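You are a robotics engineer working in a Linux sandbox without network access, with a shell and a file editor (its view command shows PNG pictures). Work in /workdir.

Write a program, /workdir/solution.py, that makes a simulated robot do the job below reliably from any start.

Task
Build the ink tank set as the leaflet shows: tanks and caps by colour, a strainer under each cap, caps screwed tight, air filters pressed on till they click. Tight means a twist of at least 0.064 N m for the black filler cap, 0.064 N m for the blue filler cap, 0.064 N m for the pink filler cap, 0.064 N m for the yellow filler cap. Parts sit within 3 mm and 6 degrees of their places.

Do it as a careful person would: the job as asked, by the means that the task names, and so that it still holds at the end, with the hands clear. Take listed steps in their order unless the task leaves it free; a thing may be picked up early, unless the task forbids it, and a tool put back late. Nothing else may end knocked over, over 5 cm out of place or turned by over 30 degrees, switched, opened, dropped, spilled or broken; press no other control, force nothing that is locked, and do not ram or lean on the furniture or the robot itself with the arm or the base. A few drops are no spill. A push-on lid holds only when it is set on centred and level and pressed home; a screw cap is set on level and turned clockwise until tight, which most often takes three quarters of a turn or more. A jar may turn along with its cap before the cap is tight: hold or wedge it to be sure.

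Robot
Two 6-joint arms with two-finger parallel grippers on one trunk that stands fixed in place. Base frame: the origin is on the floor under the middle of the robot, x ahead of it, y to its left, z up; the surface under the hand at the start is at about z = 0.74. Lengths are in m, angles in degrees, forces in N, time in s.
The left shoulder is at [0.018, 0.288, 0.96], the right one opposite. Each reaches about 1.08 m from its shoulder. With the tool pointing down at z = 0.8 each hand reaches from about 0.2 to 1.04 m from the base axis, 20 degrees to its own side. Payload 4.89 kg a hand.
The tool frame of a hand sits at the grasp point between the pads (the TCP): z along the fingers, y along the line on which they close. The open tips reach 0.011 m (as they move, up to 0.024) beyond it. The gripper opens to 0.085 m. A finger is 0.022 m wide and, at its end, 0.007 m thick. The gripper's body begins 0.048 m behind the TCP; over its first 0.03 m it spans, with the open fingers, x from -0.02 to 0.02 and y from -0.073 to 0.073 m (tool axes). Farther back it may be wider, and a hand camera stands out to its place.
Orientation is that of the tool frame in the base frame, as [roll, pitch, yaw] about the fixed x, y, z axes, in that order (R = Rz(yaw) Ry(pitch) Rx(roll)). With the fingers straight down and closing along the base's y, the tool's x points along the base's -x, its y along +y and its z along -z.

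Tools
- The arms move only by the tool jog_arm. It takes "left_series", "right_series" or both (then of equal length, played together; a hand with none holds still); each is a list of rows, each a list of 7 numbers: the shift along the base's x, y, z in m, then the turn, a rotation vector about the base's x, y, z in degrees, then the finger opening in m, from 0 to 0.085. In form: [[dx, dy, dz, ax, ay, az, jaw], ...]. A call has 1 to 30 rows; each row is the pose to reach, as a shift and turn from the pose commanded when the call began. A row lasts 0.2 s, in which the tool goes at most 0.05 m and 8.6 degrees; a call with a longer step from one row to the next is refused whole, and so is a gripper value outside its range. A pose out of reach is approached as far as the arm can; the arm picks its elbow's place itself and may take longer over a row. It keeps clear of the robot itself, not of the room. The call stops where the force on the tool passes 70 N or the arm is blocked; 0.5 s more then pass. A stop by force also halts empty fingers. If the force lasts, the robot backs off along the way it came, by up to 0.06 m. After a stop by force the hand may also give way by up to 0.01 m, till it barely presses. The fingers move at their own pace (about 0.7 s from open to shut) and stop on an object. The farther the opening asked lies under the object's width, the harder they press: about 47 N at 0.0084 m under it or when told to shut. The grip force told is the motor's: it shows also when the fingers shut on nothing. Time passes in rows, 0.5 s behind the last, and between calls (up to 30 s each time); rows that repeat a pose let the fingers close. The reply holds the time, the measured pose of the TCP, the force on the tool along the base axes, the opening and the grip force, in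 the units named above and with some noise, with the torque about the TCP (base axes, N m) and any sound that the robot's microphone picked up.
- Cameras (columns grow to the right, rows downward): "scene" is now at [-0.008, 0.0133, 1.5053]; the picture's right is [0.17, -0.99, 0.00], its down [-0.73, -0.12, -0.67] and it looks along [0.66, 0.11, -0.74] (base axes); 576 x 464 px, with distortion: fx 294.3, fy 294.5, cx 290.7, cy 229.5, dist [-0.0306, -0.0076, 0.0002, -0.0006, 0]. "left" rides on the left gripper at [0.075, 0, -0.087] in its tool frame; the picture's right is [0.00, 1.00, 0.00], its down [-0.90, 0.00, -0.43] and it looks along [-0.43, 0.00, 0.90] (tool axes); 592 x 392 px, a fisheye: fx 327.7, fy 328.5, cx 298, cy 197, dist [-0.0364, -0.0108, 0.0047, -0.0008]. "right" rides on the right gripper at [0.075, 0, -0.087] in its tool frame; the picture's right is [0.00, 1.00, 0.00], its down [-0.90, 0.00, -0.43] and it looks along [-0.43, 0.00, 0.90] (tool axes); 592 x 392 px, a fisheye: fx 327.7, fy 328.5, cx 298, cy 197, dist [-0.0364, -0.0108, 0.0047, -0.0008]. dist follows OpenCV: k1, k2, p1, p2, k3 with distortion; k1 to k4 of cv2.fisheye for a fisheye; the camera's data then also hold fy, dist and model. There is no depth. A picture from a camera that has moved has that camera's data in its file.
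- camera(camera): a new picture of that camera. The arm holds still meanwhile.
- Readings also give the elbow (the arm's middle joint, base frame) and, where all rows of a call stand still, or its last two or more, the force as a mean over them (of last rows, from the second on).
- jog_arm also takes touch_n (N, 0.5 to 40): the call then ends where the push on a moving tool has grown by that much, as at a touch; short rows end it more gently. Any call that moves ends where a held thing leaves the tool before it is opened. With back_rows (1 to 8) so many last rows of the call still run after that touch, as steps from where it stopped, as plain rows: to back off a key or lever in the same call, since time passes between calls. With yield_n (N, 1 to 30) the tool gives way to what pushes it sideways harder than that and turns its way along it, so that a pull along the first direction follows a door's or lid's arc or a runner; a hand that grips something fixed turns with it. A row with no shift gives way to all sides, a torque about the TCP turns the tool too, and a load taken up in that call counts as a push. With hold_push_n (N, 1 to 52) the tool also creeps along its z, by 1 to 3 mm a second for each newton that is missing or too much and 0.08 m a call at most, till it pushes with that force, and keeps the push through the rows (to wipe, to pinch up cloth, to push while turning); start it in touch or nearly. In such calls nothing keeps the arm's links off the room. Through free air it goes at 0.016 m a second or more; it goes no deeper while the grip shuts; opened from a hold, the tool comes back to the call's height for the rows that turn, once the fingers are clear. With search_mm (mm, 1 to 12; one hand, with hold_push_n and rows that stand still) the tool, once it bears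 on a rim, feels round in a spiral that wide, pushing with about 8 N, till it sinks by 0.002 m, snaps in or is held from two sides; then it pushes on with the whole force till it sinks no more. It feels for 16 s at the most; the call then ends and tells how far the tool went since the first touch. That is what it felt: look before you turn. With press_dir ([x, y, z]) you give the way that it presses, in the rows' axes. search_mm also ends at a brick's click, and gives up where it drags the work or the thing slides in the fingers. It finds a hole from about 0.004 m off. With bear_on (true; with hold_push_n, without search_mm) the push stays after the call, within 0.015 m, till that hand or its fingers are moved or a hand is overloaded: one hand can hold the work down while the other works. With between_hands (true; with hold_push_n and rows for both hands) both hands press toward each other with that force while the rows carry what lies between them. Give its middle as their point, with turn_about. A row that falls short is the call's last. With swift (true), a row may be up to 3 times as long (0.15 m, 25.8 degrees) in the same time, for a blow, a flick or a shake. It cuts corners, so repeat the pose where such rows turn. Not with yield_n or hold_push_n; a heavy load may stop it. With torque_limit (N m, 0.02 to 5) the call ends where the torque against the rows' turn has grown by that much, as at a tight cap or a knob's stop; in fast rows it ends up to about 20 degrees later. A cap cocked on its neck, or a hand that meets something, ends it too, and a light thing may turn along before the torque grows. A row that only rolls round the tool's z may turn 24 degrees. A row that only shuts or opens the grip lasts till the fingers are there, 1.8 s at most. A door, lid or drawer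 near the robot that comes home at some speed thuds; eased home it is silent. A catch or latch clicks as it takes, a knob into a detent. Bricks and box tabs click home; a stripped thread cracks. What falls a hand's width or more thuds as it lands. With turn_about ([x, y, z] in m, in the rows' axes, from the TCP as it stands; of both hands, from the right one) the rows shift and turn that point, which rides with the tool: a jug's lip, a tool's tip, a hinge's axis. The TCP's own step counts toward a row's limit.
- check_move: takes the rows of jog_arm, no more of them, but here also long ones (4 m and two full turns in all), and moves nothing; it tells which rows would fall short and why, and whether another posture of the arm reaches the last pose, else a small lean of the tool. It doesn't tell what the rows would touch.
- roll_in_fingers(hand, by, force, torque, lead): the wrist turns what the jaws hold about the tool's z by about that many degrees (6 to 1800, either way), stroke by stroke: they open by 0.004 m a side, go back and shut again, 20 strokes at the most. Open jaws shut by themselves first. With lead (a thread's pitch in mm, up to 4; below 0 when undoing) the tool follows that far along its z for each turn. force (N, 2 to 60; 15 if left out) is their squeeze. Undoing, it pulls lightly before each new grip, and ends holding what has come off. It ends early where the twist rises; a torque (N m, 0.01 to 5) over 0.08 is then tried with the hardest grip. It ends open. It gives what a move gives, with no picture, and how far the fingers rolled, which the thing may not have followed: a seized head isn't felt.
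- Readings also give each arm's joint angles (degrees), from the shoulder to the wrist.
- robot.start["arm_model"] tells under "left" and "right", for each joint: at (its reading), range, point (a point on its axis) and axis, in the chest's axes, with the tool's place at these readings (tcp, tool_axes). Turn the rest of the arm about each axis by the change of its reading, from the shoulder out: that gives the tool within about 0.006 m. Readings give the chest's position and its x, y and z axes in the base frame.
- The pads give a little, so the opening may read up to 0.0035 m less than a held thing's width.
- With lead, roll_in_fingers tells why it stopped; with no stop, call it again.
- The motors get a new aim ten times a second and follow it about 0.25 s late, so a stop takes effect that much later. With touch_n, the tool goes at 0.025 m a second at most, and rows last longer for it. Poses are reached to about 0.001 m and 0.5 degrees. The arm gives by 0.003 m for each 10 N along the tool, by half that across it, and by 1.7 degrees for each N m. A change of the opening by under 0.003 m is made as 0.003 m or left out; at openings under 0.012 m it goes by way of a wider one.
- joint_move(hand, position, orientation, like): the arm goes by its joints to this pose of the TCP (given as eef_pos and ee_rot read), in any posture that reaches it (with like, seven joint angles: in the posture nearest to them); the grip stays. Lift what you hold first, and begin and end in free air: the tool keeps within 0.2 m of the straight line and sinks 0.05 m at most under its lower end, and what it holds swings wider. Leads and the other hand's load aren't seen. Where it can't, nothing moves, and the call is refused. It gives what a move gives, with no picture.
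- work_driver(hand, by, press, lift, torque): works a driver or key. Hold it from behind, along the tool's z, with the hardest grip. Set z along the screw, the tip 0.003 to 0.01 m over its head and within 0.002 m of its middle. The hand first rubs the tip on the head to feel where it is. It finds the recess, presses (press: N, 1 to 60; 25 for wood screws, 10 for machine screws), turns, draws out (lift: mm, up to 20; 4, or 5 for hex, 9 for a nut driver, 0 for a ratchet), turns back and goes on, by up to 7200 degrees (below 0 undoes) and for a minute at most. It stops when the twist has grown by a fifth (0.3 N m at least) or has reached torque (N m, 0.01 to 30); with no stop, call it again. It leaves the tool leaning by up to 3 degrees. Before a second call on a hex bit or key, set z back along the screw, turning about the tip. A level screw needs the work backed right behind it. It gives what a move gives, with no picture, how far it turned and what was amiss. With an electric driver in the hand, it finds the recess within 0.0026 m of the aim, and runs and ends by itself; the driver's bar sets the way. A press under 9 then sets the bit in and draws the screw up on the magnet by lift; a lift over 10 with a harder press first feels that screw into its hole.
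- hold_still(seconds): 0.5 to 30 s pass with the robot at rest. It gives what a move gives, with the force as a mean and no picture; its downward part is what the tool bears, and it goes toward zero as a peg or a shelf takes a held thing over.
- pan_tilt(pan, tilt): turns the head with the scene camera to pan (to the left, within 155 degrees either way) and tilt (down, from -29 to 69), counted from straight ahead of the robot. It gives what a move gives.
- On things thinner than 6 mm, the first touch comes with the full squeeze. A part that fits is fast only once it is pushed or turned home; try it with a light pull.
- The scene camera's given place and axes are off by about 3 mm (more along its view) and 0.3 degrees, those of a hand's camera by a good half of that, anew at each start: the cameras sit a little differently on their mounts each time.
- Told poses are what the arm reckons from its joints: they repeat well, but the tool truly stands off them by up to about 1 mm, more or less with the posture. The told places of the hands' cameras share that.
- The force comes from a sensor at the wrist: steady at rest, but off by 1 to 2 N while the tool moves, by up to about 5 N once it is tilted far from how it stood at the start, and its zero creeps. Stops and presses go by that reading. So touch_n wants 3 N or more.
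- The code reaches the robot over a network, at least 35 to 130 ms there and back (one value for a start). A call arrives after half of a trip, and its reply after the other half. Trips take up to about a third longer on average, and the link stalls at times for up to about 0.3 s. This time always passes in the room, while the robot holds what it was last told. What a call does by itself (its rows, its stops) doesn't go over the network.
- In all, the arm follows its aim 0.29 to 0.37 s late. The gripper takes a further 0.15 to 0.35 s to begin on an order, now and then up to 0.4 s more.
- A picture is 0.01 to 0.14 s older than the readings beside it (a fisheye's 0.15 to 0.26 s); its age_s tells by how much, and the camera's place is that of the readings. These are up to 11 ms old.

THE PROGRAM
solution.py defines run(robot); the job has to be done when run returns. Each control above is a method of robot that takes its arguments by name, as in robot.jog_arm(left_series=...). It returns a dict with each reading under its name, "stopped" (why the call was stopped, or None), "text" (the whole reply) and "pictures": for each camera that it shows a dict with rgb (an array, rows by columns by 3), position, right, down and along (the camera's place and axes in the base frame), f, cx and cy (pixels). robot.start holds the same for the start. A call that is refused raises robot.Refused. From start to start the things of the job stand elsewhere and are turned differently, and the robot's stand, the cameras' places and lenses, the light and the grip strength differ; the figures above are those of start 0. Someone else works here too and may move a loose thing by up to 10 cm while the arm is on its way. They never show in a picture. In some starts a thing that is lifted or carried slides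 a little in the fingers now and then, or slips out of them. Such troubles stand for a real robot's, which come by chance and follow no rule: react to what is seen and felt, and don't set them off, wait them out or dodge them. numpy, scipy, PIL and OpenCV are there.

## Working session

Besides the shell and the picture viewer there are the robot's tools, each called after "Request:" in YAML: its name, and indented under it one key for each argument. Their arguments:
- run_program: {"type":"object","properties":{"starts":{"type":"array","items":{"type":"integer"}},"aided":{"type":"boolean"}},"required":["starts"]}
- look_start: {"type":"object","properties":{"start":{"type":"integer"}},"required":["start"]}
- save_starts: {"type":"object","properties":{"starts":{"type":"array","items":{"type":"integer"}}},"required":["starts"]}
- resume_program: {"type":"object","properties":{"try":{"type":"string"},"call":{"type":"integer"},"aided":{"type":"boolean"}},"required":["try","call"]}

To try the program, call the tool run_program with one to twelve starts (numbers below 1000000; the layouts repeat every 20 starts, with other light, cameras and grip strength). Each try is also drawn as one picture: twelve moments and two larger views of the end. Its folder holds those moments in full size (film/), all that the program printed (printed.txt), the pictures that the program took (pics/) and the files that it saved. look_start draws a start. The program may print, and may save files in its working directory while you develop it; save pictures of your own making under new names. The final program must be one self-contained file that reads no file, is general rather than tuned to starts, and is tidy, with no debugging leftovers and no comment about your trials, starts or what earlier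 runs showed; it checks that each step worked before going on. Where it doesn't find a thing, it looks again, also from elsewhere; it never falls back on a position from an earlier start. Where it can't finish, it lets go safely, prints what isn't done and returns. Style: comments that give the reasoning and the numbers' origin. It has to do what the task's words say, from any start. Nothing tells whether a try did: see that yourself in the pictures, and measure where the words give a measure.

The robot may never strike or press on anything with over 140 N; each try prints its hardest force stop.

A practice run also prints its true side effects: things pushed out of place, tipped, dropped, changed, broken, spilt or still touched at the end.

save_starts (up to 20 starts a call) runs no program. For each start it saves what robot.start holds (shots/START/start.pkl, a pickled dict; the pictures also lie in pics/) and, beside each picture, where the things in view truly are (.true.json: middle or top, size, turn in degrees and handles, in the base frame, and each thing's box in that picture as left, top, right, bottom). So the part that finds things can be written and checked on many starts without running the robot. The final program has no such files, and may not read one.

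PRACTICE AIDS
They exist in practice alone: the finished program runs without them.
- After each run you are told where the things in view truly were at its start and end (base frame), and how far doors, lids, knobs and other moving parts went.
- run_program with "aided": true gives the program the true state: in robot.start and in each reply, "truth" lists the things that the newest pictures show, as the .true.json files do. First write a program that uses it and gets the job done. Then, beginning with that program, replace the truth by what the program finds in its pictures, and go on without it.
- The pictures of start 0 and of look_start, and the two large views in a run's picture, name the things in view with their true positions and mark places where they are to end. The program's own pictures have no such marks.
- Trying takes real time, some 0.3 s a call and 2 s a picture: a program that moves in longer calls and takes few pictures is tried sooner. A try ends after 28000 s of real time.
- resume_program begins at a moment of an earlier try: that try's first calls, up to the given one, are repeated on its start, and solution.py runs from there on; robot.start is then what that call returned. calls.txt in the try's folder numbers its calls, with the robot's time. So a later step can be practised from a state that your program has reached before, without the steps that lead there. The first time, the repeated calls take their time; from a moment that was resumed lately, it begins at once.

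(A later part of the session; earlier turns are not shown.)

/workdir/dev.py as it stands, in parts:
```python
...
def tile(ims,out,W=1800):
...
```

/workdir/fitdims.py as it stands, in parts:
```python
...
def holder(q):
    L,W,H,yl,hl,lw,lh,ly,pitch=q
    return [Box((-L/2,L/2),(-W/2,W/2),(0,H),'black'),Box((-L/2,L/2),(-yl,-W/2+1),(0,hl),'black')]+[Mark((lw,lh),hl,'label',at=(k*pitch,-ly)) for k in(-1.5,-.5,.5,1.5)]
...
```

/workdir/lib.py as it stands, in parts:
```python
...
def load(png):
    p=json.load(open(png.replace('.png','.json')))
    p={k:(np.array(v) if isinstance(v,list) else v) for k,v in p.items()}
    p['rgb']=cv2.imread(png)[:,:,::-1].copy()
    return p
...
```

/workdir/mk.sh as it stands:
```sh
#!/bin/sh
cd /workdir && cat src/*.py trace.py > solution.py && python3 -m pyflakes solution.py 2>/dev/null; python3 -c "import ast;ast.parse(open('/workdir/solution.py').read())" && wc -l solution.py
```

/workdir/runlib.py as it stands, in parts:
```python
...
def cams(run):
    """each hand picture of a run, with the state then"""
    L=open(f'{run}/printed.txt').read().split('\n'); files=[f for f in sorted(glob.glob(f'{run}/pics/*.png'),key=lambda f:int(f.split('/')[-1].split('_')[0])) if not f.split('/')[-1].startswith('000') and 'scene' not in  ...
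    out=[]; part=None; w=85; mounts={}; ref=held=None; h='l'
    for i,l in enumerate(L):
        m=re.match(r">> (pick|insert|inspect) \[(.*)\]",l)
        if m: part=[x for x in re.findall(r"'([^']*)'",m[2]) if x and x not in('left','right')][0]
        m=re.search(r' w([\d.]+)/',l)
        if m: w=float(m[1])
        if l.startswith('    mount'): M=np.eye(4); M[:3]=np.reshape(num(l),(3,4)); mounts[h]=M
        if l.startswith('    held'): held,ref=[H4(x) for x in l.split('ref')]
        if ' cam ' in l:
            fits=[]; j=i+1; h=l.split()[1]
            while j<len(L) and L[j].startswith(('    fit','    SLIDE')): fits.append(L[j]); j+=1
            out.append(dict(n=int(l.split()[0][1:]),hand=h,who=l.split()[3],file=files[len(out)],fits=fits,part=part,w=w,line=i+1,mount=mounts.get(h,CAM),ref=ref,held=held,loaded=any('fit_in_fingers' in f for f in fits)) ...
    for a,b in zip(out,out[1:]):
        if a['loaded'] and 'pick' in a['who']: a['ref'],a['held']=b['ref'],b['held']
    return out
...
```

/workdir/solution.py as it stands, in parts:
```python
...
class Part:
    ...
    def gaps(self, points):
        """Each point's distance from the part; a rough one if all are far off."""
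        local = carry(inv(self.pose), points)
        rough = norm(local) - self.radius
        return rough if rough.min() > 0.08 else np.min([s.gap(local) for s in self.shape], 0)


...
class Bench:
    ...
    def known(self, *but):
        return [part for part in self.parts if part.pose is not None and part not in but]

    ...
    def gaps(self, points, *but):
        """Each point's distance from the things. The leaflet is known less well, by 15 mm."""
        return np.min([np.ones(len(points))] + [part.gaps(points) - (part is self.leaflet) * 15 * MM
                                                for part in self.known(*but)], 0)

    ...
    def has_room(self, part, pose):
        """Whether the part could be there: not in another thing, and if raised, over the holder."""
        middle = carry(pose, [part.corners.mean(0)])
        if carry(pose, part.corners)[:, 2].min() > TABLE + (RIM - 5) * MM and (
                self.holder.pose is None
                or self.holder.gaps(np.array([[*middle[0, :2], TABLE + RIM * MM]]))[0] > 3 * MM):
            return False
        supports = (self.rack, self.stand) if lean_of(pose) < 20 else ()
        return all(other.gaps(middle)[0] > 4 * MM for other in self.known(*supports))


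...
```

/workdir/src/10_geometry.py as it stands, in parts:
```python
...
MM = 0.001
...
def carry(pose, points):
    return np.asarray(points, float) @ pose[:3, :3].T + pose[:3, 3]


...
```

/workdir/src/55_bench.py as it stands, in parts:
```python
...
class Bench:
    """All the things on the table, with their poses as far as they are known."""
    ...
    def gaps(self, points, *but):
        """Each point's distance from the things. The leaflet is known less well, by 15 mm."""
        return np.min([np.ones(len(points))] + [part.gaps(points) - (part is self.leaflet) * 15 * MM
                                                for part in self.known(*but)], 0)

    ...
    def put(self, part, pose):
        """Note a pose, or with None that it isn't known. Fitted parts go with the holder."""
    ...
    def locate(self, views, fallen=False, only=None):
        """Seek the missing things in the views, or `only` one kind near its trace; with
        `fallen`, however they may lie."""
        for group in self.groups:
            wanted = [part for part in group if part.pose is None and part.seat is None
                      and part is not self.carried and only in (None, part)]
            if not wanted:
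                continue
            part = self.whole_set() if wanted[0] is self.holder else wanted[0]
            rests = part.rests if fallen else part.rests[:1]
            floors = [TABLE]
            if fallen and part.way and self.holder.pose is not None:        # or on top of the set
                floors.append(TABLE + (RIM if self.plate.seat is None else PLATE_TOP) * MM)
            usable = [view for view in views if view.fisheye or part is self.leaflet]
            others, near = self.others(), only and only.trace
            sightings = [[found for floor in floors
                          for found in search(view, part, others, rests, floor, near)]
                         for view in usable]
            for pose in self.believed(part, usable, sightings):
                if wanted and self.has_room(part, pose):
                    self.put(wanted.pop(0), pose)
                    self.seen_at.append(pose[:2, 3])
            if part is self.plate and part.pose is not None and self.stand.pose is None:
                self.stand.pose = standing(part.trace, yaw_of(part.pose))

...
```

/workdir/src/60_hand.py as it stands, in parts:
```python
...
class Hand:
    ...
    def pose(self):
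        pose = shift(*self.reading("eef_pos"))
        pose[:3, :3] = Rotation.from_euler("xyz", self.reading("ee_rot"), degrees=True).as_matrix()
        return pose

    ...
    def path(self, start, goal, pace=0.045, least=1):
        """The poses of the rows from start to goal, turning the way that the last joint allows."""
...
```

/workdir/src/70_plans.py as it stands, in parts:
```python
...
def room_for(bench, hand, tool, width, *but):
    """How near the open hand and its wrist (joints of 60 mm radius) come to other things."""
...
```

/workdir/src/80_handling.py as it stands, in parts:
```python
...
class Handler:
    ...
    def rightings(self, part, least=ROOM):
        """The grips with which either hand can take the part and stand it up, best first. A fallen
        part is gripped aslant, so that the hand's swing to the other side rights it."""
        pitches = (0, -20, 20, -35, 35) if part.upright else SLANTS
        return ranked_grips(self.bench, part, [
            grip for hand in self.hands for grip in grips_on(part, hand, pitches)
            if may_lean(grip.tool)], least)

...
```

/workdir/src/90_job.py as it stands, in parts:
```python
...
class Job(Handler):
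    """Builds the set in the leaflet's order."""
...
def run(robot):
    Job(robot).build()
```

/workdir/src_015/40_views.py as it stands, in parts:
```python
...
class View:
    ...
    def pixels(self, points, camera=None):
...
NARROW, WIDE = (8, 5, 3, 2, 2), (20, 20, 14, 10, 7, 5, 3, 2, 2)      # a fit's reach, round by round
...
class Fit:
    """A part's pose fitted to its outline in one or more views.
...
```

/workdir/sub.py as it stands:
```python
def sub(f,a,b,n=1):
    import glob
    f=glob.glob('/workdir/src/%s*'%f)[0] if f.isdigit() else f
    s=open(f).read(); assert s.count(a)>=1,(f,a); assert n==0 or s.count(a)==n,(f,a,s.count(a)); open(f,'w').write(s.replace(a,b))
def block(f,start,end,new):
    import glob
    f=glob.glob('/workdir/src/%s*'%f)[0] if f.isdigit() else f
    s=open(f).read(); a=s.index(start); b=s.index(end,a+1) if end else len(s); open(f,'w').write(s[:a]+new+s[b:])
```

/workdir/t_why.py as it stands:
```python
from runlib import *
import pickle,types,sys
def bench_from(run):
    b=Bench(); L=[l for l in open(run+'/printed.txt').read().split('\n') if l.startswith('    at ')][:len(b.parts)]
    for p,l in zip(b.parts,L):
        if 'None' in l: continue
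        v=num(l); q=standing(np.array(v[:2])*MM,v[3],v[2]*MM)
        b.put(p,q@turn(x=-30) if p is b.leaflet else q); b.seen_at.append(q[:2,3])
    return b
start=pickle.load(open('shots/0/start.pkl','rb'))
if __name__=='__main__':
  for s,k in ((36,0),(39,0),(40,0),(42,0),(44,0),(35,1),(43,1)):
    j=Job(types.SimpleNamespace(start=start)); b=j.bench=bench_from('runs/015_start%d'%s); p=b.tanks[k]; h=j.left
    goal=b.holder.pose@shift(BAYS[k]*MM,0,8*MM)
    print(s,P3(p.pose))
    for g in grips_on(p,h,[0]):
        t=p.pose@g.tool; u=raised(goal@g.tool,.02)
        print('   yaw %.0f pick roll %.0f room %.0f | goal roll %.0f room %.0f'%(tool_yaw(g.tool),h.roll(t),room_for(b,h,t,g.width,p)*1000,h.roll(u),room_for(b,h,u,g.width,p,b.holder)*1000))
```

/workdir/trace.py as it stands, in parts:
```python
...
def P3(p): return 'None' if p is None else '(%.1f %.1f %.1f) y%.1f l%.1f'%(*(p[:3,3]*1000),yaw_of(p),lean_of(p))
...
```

View /workdir/v/m.png

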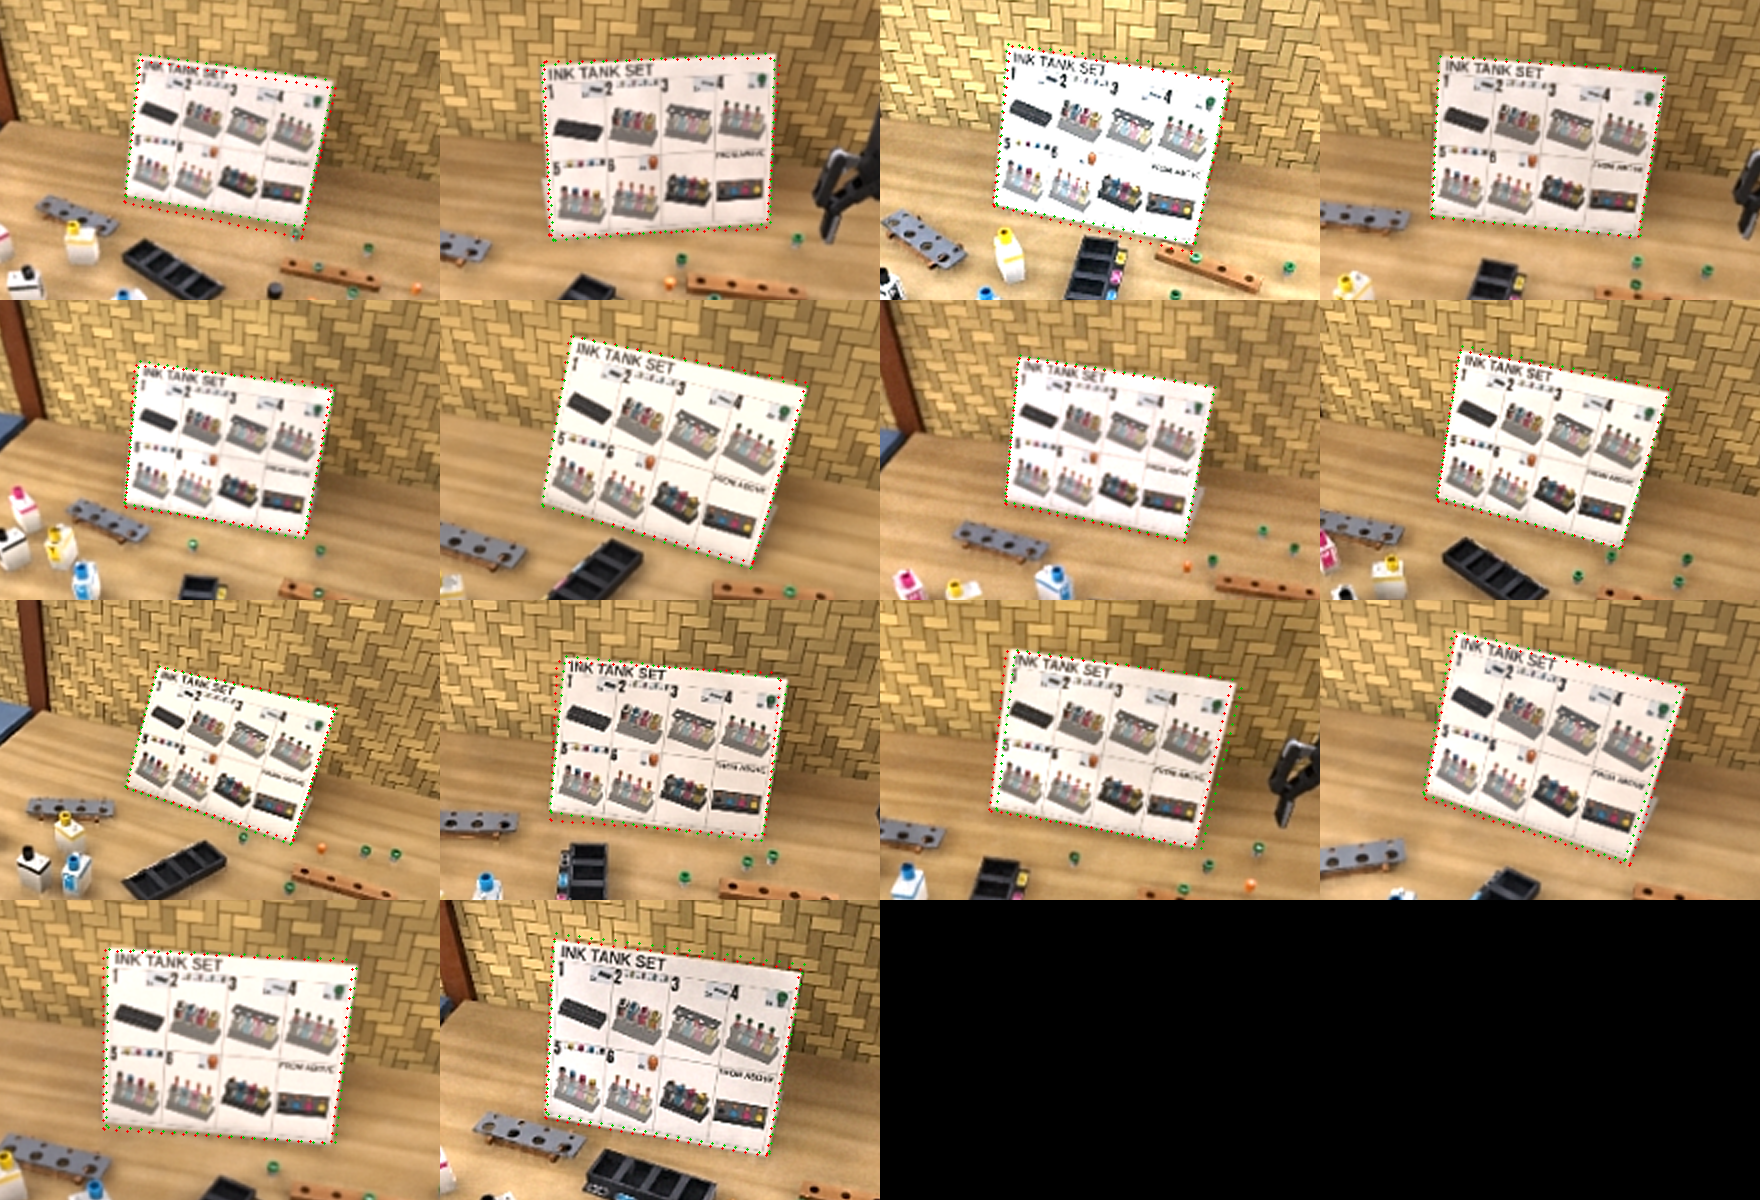

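```bash
cd /workdir && export OMP_NUM_THREADS=1 OPENBLAS_NUM_THREADS=1 && cp -r src src_018 && python3 - <<'E'
from sub import *
sub('55','''            if part is self.plate and part.pose is not None and self.stand.pose is None:
''','''            if part is self.leaflet and part.pose is not None:      # one view leaves its range vague
                self.put(part, Fit(views, part.shape, part.pose, (20, 20, 20, 1, 3, 3), WIDE * 2).pose)
            if part is self.plate and part.pose is not None and self.stand.pose is None:
''')
sub('55','''The leaflet is known less well, by 15 mm."""''','''The leaflet is known less well, by 6 mm."""''')
sub('55','(part is self.leaflet) * 15 * MM','(part is self.leaflet) * 6 * MM')
E
cat > t_all.py <<'E'
from t_why import *
import time
def surveyed(run):
    f='v/b2_%s.pkl'%run.split('/')[-1]
    import os
    if not os.path.exists(f):
        F=sorted(glob.glob(f'{run}/pics/*.png'),key=lambda f:int(f.split('/')[-1].split('_')[0]))[3:12]
        b=Bench(); b.locate([lv(f) for f in F]); pickle.dump([p.pose for p in b.parts],open(f,'wb'))
    b=Bench()
    for p,q in zip(b.parts,pickle.load(open(f,'rb'))):
        b.put(p,q)
        if q is not None: b.seen_at.append(q[:2,3])
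    return b
RUNS={s%20:glob.glob('runs/01[58]_start%d'%s)[0] for s in range(34,54)}
if __name__=='__main__':
  for s in map(int,sys.argv[1:]):
    j=Job(types.SimpleNamespace(start=start)); b=j.bench=surveyed(RUNS[s]); out=[]
    for p in b.strainers+b.caps+b.filters:
        if p.pose is None: out.append(p.name+' MISSING'); continue
        r=max([room_for(b,g.hand,p.pose@g.tool,g.width,p) for g in j.rightings(p,-0.02)],default=-1)
        if r<0.006: out.append('%s %s room %.0f'%(p.name,P3(p.pose)[:14],r*1000))
    print(s,P3(b.leaflet.pose),out,flush=True)
E
(python3 t_all.py 0 1 2 3 4 5 6 7 8 9 > /tmp/a1 2>&1 &) ; python3 t_all.py 10 11 12 13 14 15 16 17 18 19 > /tmp/a2 2>&1; sleep 15; cat /tmp/a1 /tmp/a2
```

```text
Still running in the background as job /tmp/bash_jobs.1000/a25562e17dde (pid 6267).
```

```bash
cd /workdir && cat /tmp/a1 /tmp/a2; uptime; ps aux --sort=-%cpu | head -5
```

```text
0 (918.0 107.7 742.5) yaw -99.91 lean 29.75 []
1 (772.1 167.4 746.3) yaw -72.05 lean 30.10 ['strainer (628.2 -215.7  room 0']
2 (818.1 165.5 744.2) yaw -88.76 lean 29.95 []
3 (952.3 11.8 736.4) yaw -82.50 lean 29.53 ['air filter (718.7 -270.0  room 5', 'air filter (719.2 -257.2  room 5']
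4 (900.2 257.1 743.4) yaw -94.48 lean 29.97 []
5 (954.7 20.2 729.7) yaw -86.96 lean 29.86 ['strainer (819.9 -161.6  room 0']
10 (909.8 336.8 742.6) yaw -88.21 lean 29.74 ['strainer (729.0 -47.6 7 room 0', 'strainer (738.3 51.7 74 room 0']
11 (859.1 216.8 744.2) yaw -97.78 lean 29.59 ['strainer (771.1 -68.8 7 room 0']
12 (930.0 304.7 741.1) yaw -96.69 lean 29.83 []
13 (840.7 192.0 744.1) yaw -95.64 lean 29.86 []
14 (948.6 234.1 740.9) yaw -96.16 lean 29.98 ['strainer MISSING']
15 (934.8 101.3 739.7) yaw -89.84 lean 29.66 []
 20:13:28 up  7:51,  0 users,  load average: 3.09, 2.75, 1.90
USER       PID %CPU %MEM    VSZ   RSS TTY      STAT START   TIME COMMAND
root      5595  0.5  0.0      0     0 ?        I    19:05   0:22 [kdamond.0]
```

```bash
cd /workdir && cat /tmp/a1 /tmp/a2; export OMP_NUM_THREADS=1 OPENBLAS_NUM_THREADS=1; grep -m 21 '^    at ' runs/015_start43/printed.txt | tail -9;  grep -m 22 '^    at ' runs/015_start34/printed.txt | tail -11; python3 - <<'E'
from t_all import *
ims=[]
for s in (3,14):
    run=RUNS[s]; b=surveyed(run)
    F=sorted(glob.glob(f'{run}/pics/*.png'),key=lambda f:int(f.split('/')[-1].split('_')[0]))[3:12]
    for f in (F[0],F[2],F[3]):
        v=lv(f); im=v.rgb.clip(0,255).astype(np.uint8)[:,:,::-1].copy()
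        for p in b.strainers+b.filters:
            if p.pose is not None: cv2.circle(im,tuple(v.pixels(carry(p.pose,p.anchor)).round().astype(int)),10,(255,0,0),1)
        ims.append(im)
tile(ims,'v/m.png',1800)
E
```

```text
0 (918.0 107.7 742.5) yaw -99.91 lean 29.75 []
1 (772.1 167.4 746.3) yaw -72.05 lean 30.10 ['strainer (628.2 -215.7  room 0']
2 (818.1 165.5 744.2) yaw -88.76 lean 29.95 []
3 (952.3 11.8 736.4) yaw -82.50 lean 29.53 ['air filter (718.7 -270.0  room 5', 'air filter (719.2 -257.2  room 5']
4 (900.2 257.1 743.4) yaw -94.48 lean 29.97 []
5 (954.7 20.2 729.7) yaw -86.96 lean 29.86 ['strainer (819.9 -161.6  room 0']
6 (920.5 -39.8 746.4) yaw -74.55 lean 30.69 []
7 (850.9 210.6 745.4) yaw -95.54 lean 29.43 ['strainer (778.9 -3.9 74 room 0']
8 (972.8 211.6 741.8) yaw -89.79 lean 30.01 ['strainer (830.1 -50.4 7 room 0']
9 (879.9 77.4 743.9) yaw -88.80 lean 30.19 ['strainer (737.1 -134.1  room 4']
10 (909.8 336.8 742.6) yaw -88.21 lean 29.74 ['strainer (729.0 -47.6 7 room 0', 'strainer (738.3 51.7 74 room 0']
11 (859.1 216.8 744.2) yaw -97.78 lean 29.59 ['strainer (771.1 -68.8 7 room 0']
12 (930.0 304.7 741.1) yaw -96.69 lean 29.83 []
13 (840.7 192.0 744.1) yaw -95.64 lean 29.86 []
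14 (948.6 234.1 740.9) yaw -96.16 lean 29.98 ['strainer MISSING']
15 (934.8 101.3 739.7) yaw -89.84 lean 29.66 []
16 (866.1 34.4 746.5) yaw -97.80 lean 29.94 ['strainer (709.2 -147.9  room 4']
17 (798.5 181.2 745.1) yaw -101.76 lean 29.86 []
18 (847.0 161.0 744.0) yaw -84.86 lean 30.04 ['strainer (729.9 -118.4  room 0']
19 (799.5 290.0 743.2) yaw -89.24 lean 29.31 []
    at strainer (708.5 -151.9 740.0) y-0.0 l0.0
    at strainer (758.1 -140.0 740.0) y0.0 l0.0
    at strainer (882.7 -1.2 740.0) y-0.0 l0.0
    at strainer (890.4 -150.1 740.0) y-0.0 l0.0
    at air filter (719.3 -270.2 740.0) y-0.0 l0.0
    at air filter (718.6 -257.3 740.0) y0.0 l0.0
    at air filter (681.5 -59.5 740.0) y0.0 l0.0
    at air filter (636.4 98.5 740.0) y0.0 l0.0
    at plate stand (878.5 432.1 740.0) y-88.3 l0.0
    at black cap (633.8 106.0 740.0) y0.0 l0.0
    at strainer (770.0 11.1 740.0) y0.0 l0.0
    at strainer (881.7 128.5 740.0) y-0.0 l0.0
    at strainer (941.8 -116.8 740.0) y-0.0 l0.0
    at strainer None
    at air filter (696.9 59.1 740.0) y-0.0 l0.0
    at air filter (704.0 1.8 740.0) y-0.0 l0.0
    at air filter (758.8 -71.2 740.0) y0.0 l0.0
    at air filter (921.0 -33.7 740.0) y0.0 l0.0
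    at plate stand (826.4 529.3 740.0) y-69.2 l0.0
    at leaflet (958.2 231.9 739.6) y-94.2 l30.0
```

View /workdir/v/m.png

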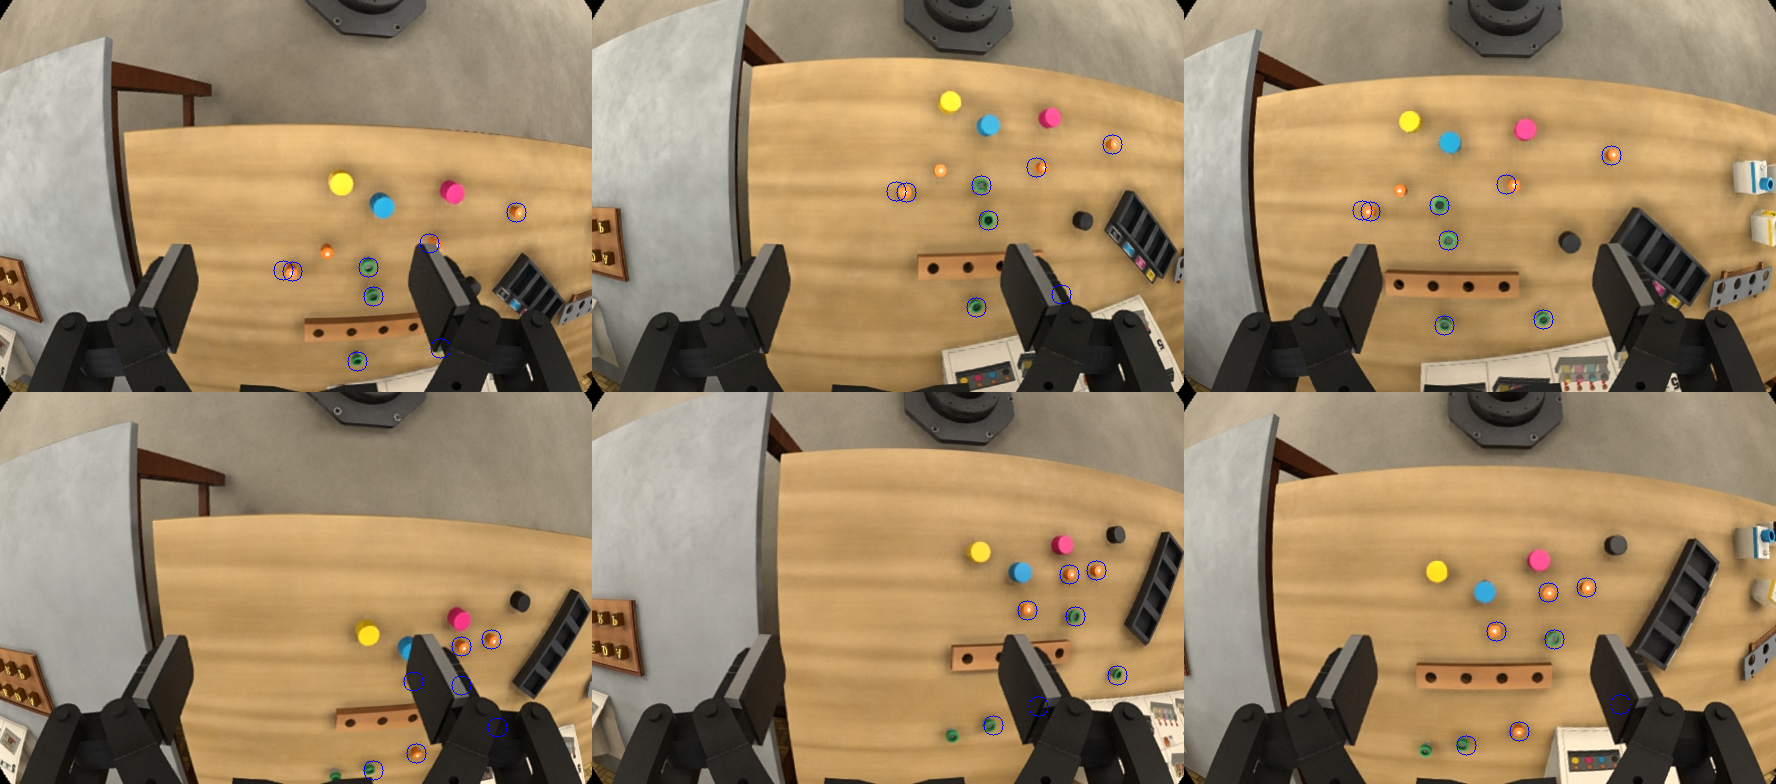

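```bash
cd /workdir && python3 - <<'E'
from sub import *
sub('55','''        """Whether the part could be there: not in another thing, and if raised, over the holder."""
''','''        """Whether the part could be there: if raised, over the holder; not in another thing; and
        not so near one of its kind that it may be the same one, seen from elsewhere."""
''')
sub('55','''        return all(other.gaps(middle)[0] > 4 * MM for other in self.known(*supports))
''','''        return all(other.gaps(middle)[0] > (12 if other.name == part.name else 4) * MM
                   for other in self.known(*supports))
''')
E
./mk.sh; python3 -c "import ast;ast.parse(open('solution.py').read())"; cat trace.py
```

```text
1891 solution.py


# ======================= development tracing (not part of the final program)
import sys as _sys, time as _time, traceback as _tb
np.set_printoptions(precision=2,suppress=True,linewidth=200)
def P3(p): return 'None' if p is None else '(%.1f %.1f %.1f) y%.1f l%.1f'%(*(p[:3,3]*1000),yaw_of(p),lean_of(p))
def T3(p): return '(%.1f %.1f %.1f) y%.1f l%.1f'%(*(p[:3,3]*1000),tool_yaw(p),tool_lean(p))
def H3(p): return '(%.1f %.1f %.1f) %s'%(*(p[:3,3]*1000),turn_between(DOWN,p).round(1))
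def _who(skip=2):
    f=_sys._getframe(skip); n=[]
    while f and len(n)<3:
        c=f.f_code.co_name
        if c not in('follow','move','go','_call','_fit','_look','w','<lambda>','<listcomp>','attempt','persist','install','build','run','<module>'): n.append(c)
        if c=='run': break
        f=f.f_back
    return '<'.join(n)
_N=[0]; _T0=_time.time(); _c0=Hand.call
def _call(self,tool,**a):
    r=_c0(self,tool,**a); _N[0]+=1
    opt={k:v for k,v in a.items() if not k.endswith('series')}
    extra=[l[:28] if 'as much as was asked' in l else l[:150] for l in r['text'].split('\n') if not l.startswith(('left_','right_','chest','head','clock','left joints','right joints','truth')) and l.strip()]
    if tool=='camera': print('  #%d %s cam %s r%.0f'%(_N[0],self.name[0],_who(),_time.time()-_T0))
    else: print('  #%d r%.0f t%.0f %s %s n%d %s -> %s F%s Tz%.3f w%.1f/%.1f g%.0f %s'%(_N[0],_time.time()-_T0,r['clock'],self.name[0],_who(),len(a.get(self.name+'_series',[])),opt or '',T3(self.pose),self.force,self.reading('ft_torque')[2],self.reading('gripper_width')*1000,self.jaw*1000,self.reading('grasp_force'),extra or ''))
    return r
Hand.call=_call
_f0=Fit.__init__
def _fit(self,*a,**k):
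    _f0(self,*a,**k); w=_who()
    if not w.startswith('search'): print('    fit',w,'%.2f/%d'%(self.score,self.count),self.step,P3(self.pose))
Fit.__init__=_fit
def _wrap(cls,name,after=None):
    f=getattr(cls,name)
    def w(self,*a,**k):
        print('>>',name,[getattr(x,'name',None) or (x[0].name if isinstance(x,list) and hasattr(x[0],'name') else x if isinstance(x,int) else '') for x in a],'cpu %.0f'%_time.process_time())
        r=f(self,*a,**k)
        if after: after(self,r,*a,**k)
        return r
    setattr(cls,name,w)
def _loc(self,r,views,fallen=False,only=None):
    for p in ([only] if only else self.parts): print('    at',p.name,P3(p.pose))
_wrap(Bench,'locate',_loc)
_wrap(Handler,'calibrate',lambda s,r,h:print('    mount',np.round(h.mount[:3].ravel(),5).tolist()))
_wrap(Handler,'pick',lambda s,r,p,g:print('    held',H3(g.hand.held),'ref',H3(s.reference)))
_l0=Handler.look
def _look(self,hand):
    b=hand.held; v=_l0(self,hand)
    if hand.load and not np.allclose(hand.held,b,atol=1e-5): print('    SLIDE',hand.load.name,H3(b),'->',H3(hand.held))
    return v
Handler.look=_look
_wrap(Job,'feel',lambda s,r,*a:print('    height %.1f'%(r*1000)))
for _n in('survey','find','set_down','relocate'): _wrap(Handler,_n)
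for _n in('install','insert','inspect','screw','free_hands'): _wrap(Job,_n)
_r0=run
def run(robot):
    t0=_time.time()
    try: _r0(robot)
    finally: print('END real %.0f cpu %.0f calls %d'%(_time.time()-t0,_time.process_time(),_N[0]))
```

Request:
run_program:
  starts: [54,55,56,57,58,59,60,61,62,63,64,68]

```text
start 54: the program ran to its end; ended at 866 s after 340 calls; force stops 0; side effects: none; picture: runs/019_start54/film.png
truly, at the start (base frame, m): tank holder middle [0.728, 0.233, 0.754], turned 148.0 degrees; black ink tank middle [0.591, 0.48, 0.786], turned 174.0 degrees; ink strainer middle [0.881, 0.126, 0.752], turned -13.0 degrees; blue ink tank middle [0.614, 0.398, 0.786], turned -88.0 degrees; ink strainer middle [0.771, 0.009, 0.752], turned -58.0 degrees; pink ink tank middle [0.64, 0.641, 0.786], turned -154.0 degrees; ink strainer middle [0.944, -0.124, 0.752], turned -11.0 degrees; yellow ink tank middle [0.708, 0.463, 0.786], turned 158.0 degrees; ink strainer middle [0.958, -0.184, 0.752], turned 134.0 degrees; tank cover plate middle [0.826, 0.526, 0.754], turned -69.0 degrees; black filler cap middle [0.636, 0.104, 0.752], turned 33.0 degrees; air filter middle [0.699, 0.057, 0.75], turned 15.0 degrees; blue filler cap middle [0.704, -0.09, 0.752], turned -46.0 degrees; air filter middle [0.706, 0.0, 0.75], turned -132.0 degrees; pink filler cap middle [0.66, -0.014, 0.752], turned 73.0 degrees; air filter middle [0.922, -0.037, 0.75], turned -172.0 degrees
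truly, at the end (base frame, m): tank holder middle [0.728, 0.233, 0.754], turned 148.0 degrees; black ink tank middle [0.79, 0.183, 0.794], turned 148.0 degrees; ink strainer middle [0.752, 0.22, 0.835], turned 61.0 degrees; blue ink tank middle [0.746, 0.211, 0.794], turned 147.0 degrees; ink strainer middle [0.795, 0.192, 0.835], turned 15.0 degrees; pink ink tank middle [0.701, 0.239, 0.794], turned 148.0 degrees; ink strainer middle [0.707, 0.248, 0.835], turned 105.0 degrees; yellow ink tank middle [0.658, 0.267, 0.794], turned 148.0 degrees; ink strainer middle [0.958, -0.184, 0.752], turned 134.0 degrees; tank cover plate middle [0.724, 0.225, 0.82], turned 148.0 degrees; black filler cap middle [0.636, 0.104, 0.752], turned 33.0 degrees; air filter middle [0.699, 0.057, 0.75], turned 15.0 degrees; blue filler cap middle [0.704, -0.09, 0.752], turned -46.0 degrees; air filter middle [0.706, 0.0, 0.75], turned -132.0 degrees; pink filler cap middle [0.66, -0.014, 0.752], turned 73.0 degrees; air filter middle [0.922, -0.037, 0.75], turned -172.0 degrees
at pink tank (701.5 238.7 748.0) y147.8 l0.0
    at blue tank (745.5 211.0 748.0) y147.8 l0.0
    at black tank (789.5 183.2 748.0) y147.8 l0.0
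    at strainer rack (830.4 -91.6 740.0) y89.9 l0.1
    at yellow cap (676.5 -157.8 740.0) y0.0 l0.0
    at pink cap (660.7 -15.8 740.0) y0.0 l0.0
    at blue cap (704.5 -89.7 740.0) y-0.0 l0.0
    at black cap (635.8 103.4 740.0) y0.0 l0.0
    at strainer (795.4 191.9 823.0) y147.8 l0.0
    at strainer (752.0 220.3 823.0) y147.8 l0.0
    at strainer (707.0 248.1 823.0) y147.8 l0.0
    at strainer None
    at air filter (699.5 55.7 740.0) y-0.0 l0.0
    at air filter (706.3 -1.3 740.0) y-0.0 l0.0
    at air filter (759.9 -79.9 740.0) y0.0 l0.0
    at air filter (922.8 -38.9 740.0) y-0.0 l0.0
    at plate stand (825.2 523.4 740.0) y-69.1 l0.0
>> locate [''] cpu 469
    at leaflet (950.3 233.6 738.8) y-96.0 l29.7
    at holder (723.5 224.8 740.0) y147.8 l0.0
    at cover plate (723.5 224.8 818.0) y147.8 l0.0
    at yellow tank (657.5 266.4 748.0) y147.8 l0.0
    at pink tank (701.5 238.7 748.0) y147.8 l0.0
    at blue tank (745.5 211.0 748.0) y147.8 l0.0
    at black tank (789.5 183.2 748.0) y147.8 l0.0
    at strainer rack (830.4 -91.6 740.0) y89.9 l0.1
    at yellow cap (676.5 -157.8 740.0) y0.0 l0.0
    at pink cap (660.7 -15.8 740.0) y0.0 l0.0
    at blue cap (704.5 -89.7 740.0) y-0.0 l0.0
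    at black cap (635.8 103.4 740.0) y0.0 l0.0
    at strainer (795.4 191.9 823.0) y147.8 l0.0
    at strainer (752.0 220.3 823.0) y147.8 l0.0
    at strainer (707.0 248.1 823.0) y147.8 l0.0
    at strainer None
    at air filter (699.5 55.7 740.0) y-0.0 l0.0
    at air filter (706.3 -1.3 740.0) y-0.0 l0.0
    at air filter (759.9 -79.9 740.0) y0.0 l0.0
    at air filter (922.8 -38.9 740.0) y-0.0 l0.0
    at plate stand (825.2 523.4 740.0) y-69.1 l0.0
Again, since the strainer can't be found
Stopped: the strainer can't be found
Not done: strainer in the yellow bay
Not done: black cap in the black bay
Not done: blue cap in the blue bay
Not done: pink cap in the pink bay
Not done: yellow cap in the yellow bay
Not done: air filter in the black bay
Not done: air filter in the blue bay
Not done: air filter in the pink bay
Not done: air filter in the yellow bay
>> free_hands [] cpu 479
  #338 r1506 t865 l withdraw n14  -> (469.9 600.4 1080.3) y0.0 l0.2 F[-0.3  0.3 -1.3] Tz-0.010 w85.3/85.0 g0 
  #339 r1507 t866 r withdraw n2  -> (470.1 -600.3 1080.0) y-0.1 l0.2 F[ 0.2  0.2 -0.5] Tz0.010 w85.3/85.0 g0 
END real 1507 cpu 480 calls 339

start 55: the program ran to its end; ended at 1326 s after 639 calls; force stops 0; side effects: none; picture: runs/019_start55/film.png
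truly, at the start (base frame, m): tank holder middle [0.723, 0.192, 0.754], turned -169.0 degrees; black ink tank middle [0.514, 0.438, 0.786], turned -24.0 degrees; ink strainer middle [0.783, 0.021, 0.752], turned -108.0 degrees; blue ink tank middle [0.629, 0.326, 0.786], turned 99.0 degrees; ink strainer middle [0.846, -0.085, 0.752], turned -22.0 degrees; pink ink tank middle [0.735, 0.533, 0.786], turned 121.0 degrees; ink strainer middle [0.873, -0.13, 0.752], turned -7.0 degrees; yellow ink tank middle [0.592, 0.415, 0.786], turned -100.0 degrees; ink strainer middle [0.719, -0.096, 0.752], turned -71.0 degrees; tank cover plate middle [0.853, 0.455, 0.754], turned -80.0 degrees; black filler cap middle [0.568, -0.183, 0.752], turned -165.0 degrees; air filter middle [0.7, -0.045, 0.75], turned 45.0 degrees; blue filler cap middle [0.646, -0.257, 0.752], turned 45.0 degrees; air filter middle [0.668, -0.103, 0.75], turned 19.0 degrees; pink filler cap middle [0.52, 0.079, 0.752], turned 142.0 degrees; air filter middle [0.666, -0.171, 0.75], turned -29.0 degrees
truly, at the end (base frame, m): tank holder middle [0.733, 0.2, 0.754], turned -174.0 degrees; black ink tank middle [0.812, 0.199, 0.794], turned -175.0 degrees; blue ink tank middle [0.76, 0.193, 0.794], turned -175.0 degrees; pink ink tank middle [0.708, 0.188, 0.794], turned -175.0 degrees; yellow ink tank middle [0.657, 0.183, 0.794], turned -174.0 degrees; tank cover plate middle [0.733, 0.191, 0.82], turned -174.0 degrees; black filler cap middle [0.811, 0.21, 0.838], turned 156.0 degrees; air filter middle [0.658, 0.165, 0.834], turned -38.0 degrees; blue filler cap middle [0.759, 0.204, 0.838], turned 9.0 degrees; air filter middle [0.71, 0.17, 0.834], turned 15.0 degrees; pink filler cap middle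 [0.707, 0.199, 0.838], turned 89.0 degrees; air filter middle [0.813, 0.181, 0.834], turned -83.0 degrees; yellow filler cap middle [0.655, 0.194, 0.838], turned 3.0 degrees; air filter middle [0.762, 0.176, 0.834], turned -47.0 degrees
it insert 0.90/20 [0.24 0.47 0.   0.   0.   0.  ] (656.6 183.2 748.0) y-174.2 l0.0
  #622 r1952 t1298 l travel<insert n2  -> (658.4 165.4 892.2) y-84.2 l0.2 F[ 0.2 -0.2  0.2] Tz-0.010 w17.1/10.2 g29 
  #623 r1954 t1300 l travel<insert n7 {'touch_n': 6} -> (658.0 165.2 866.4) y-84.2 l0.2 F[-1.   0.5  0.6] Tz0.000 w17.1/10.2 g29 
  #624 r1962 t1303 l insert n13 {'touch_n': 4} -> (657.8 165.2 856.1) y-84.2 l0.2 F[0.2 0.1 1.3] Tz0.010 w17.1/10.2 g29 ['stopped in row 13 (left hand']
  #625 r1965 t1305 l set_jaw<let_go<insert n3  -> (657.8 165.2 856.1) y-84.2 l0.2 F[ 0.4 -0.1  0.4] Tz0.020 w29.1/29.1 g0 
  #626 r1966 t1306 l rise<insert n2  -> (657.5 165.8 891.8) y-84.2 l0.2 F[-0.5  0.8 -0.6] Tz0.000 w29.1/29.1 g0 
>> feel ['left', '', ''] cpu 118
  #627 r1967 t1307 l travel<feel<click n2  -> (658.3 165.9 893.7) y-84.2 l0.3 F[-0.9  0.2 -0.5] Tz0.000 w0.0/0.0 g30 
  #628 r1968 t1309 l travel<feel<click n5 {'touch_n': 6} -> (658.2 165.4 877.6) y-84.2 l0.3 F[-1.1  0.4  0.7] Tz0.010 w0.0/0.0 g30 
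  #629 r1974 t1312 l feel<click n15 {'touch_n': 4} -> (658.6 165.0 868.8) y-84.2 l0.3 F[-0.5  1.1  1.1] Tz0.010 w0.0/0.0 g29 ['stopped in row 12 (left hand']
  #630 r1981 t1314 l feel<click n5 {'hold_push_n': 18} -> (659.0 164.7 868.3) y-84.2 l0.1 F[-1.5  0.6 17.2] Tz0.010 w0.0/0.0 g29 
  #631 r1988 t1316 l feel<click n5 {'hold_push_n': 28} -> (659.4 164.8 867.9) y-84.2 l0.4 F[-1.   0.7 29.1] Tz0.010 w0.0/0.0 g29 
  #632 r1994 t1317 l feel<click n5 {'hold_push_n': 38} -> (659.3 164.7 866.8) y-84.2 l0.5 F[-3.1  1.3 38.2] Tz0.030 w0.0/0.0 g29 ['heard: snap']
  #633 r1997 t1318 l rise<feel<click n2  -> (657.5 165.5 885.9) y-84.2 l0.2 F[-0.8  0.   0. ] Tz0.000 w0.0/0.0 g30 
  #634 r1998 t1319 l rise<feel<click n1  -> (659.6 165.5 892.5) y-84.2 l0.2 F[-0.3  1.1  0. ] Tz-0.010 w0.0/0.0 g30 
    height -1.2
>> inspect ['left', 'air filter'] cpu 118
  #635 r1999 t1321 l travel<view_set<inspect n4  -> (660.9 145.7 892.4) y-84.2 l0.2 F[0.6 0.2 0.8] Tz0.010 w0.0/0.0 g30 
  #636 l cam look<look<view_set r2000
    fit confirm<sight<view_set 0.80/1216 [ 0.07 -0.33 -0.59 -0.21 -0.02  0.04] (734.3 191.9 739.4) y-174.2 l0.2
    fit inspect 0.92/76 [-0.46 -0.39  0.25 -0.02 -0.11  0.  ] (658.8 165.8 824.2) y-174.2 l0.1
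>> free_hands [] cpu 118
  #637 r2004 t1325 l withdraw n15  -> (470.1 600.7 1080.2) y-0.1 l0.2 F[-0.5  0.6  0.1] Tz0.010 w0.0/0.0 g30 
  #638 r2005 t1326 r withdraw n2  -> (469.6 -599.8 1080.2) y-0.3 l0.2 F[-0.2  0.4 -0.6] Tz0.000 w85.1/85.0 g0 
END real 2005 cpu 118 calls 638

start 56: the program ran to its end; ended at 1104 s after 540 calls; force stops 0; side effects: none; picture: runs/019_start56/film.png
truly, at the start (base frame, m): tank holder middle [0.619, 0.179, 0.754], turned -1.0 degrees; black ink tank middle [0.518, 0.4, 0.786], turned -26.0 degrees; ink strainer middle [0.757, 0.055, 0.752], turned -93.0 degrees; blue ink tank middle [0.602, 0.322, 0.786], turned 89.0 degrees; ink strainer middle [0.708, -0.146, 0.753], turned -178.0 degrees; pink ink tank middle [0.676, 0.613, 0.786], turned 168.0 degrees; ink strainer middle [0.779, -0.192, 0.752], turned 161.0 degrees; yellow ink tank middle [0.661, 0.436, 0.786], turned 87.0 degrees; ink strainer middle [0.843, -0.289, 0.752], turned -102.0 degrees; tank cover plate middle [0.778, 0.416, 0.754], turned -94.0 degrees; black filler cap middle [0.511, -0.151, 0.752], turned -126.0 degrees; air filter middle [0.498, 0.012, 0.75], turned 13.0 degrees; blue filler cap middle [0.516, -0.291, 0.752], turned 83.0 degrees; air filter middle [0.529, -0.236, 0.75], turned 20.0 degrees; pink filler cap middle [0.482, -0.066, 0.752], turned -20.0 degrees; air filter middle [0.59, -0.246, 0.75], turned -75.0 degrees
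truly, at the end (base frame, m): tank holder middle [0.62, 0.179, 0.754], turned -1.0 degrees; black ink tank middle [0.542, 0.189, 0.794], turned -1.0 degrees; blue ink tank middle [0.594, 0.188, 0.794], turned -1.0 degrees; pink ink tank middle [0.646, 0.187, 0.794], turned -1.0 degrees; yellow ink tank middle [0.698, 0.186, 0.794], turned -1.0 degrees; tank cover plate middle [0.62, 0.188, 0.82], turned -1.0 degrees; black filler cap middle [0.542, 0.178, 0.838], turned -168.0 degrees; air filter middle [0.542, 0.207, 0.834], turned -48.0 degrees; blue filler cap middle [0.594, 0.177, 0.838], turned 52.0 degrees; air filter middle [0.594, 0.206, 0.834], turned -26.0 degrees; pink filler cap middle [0.646, 0.176, 0.838], turned -82.0 degrees; air filter middle [0.646, 0.205, 0.834], turned -121.0 degrees; yellow filler cap middle [0.698, 0.176, 0.838], turned 36.0 degrees; air filter middle [0.698, 0.204, 0.834], turned 152.0 degrees
1 r1759 t1075 l insert n3  -> (697.0 204.4 865.1) y-91.0 l0.1 F[-0.5 -0.1 -0.4] Tz0.000 w17.2/10.2 g36 
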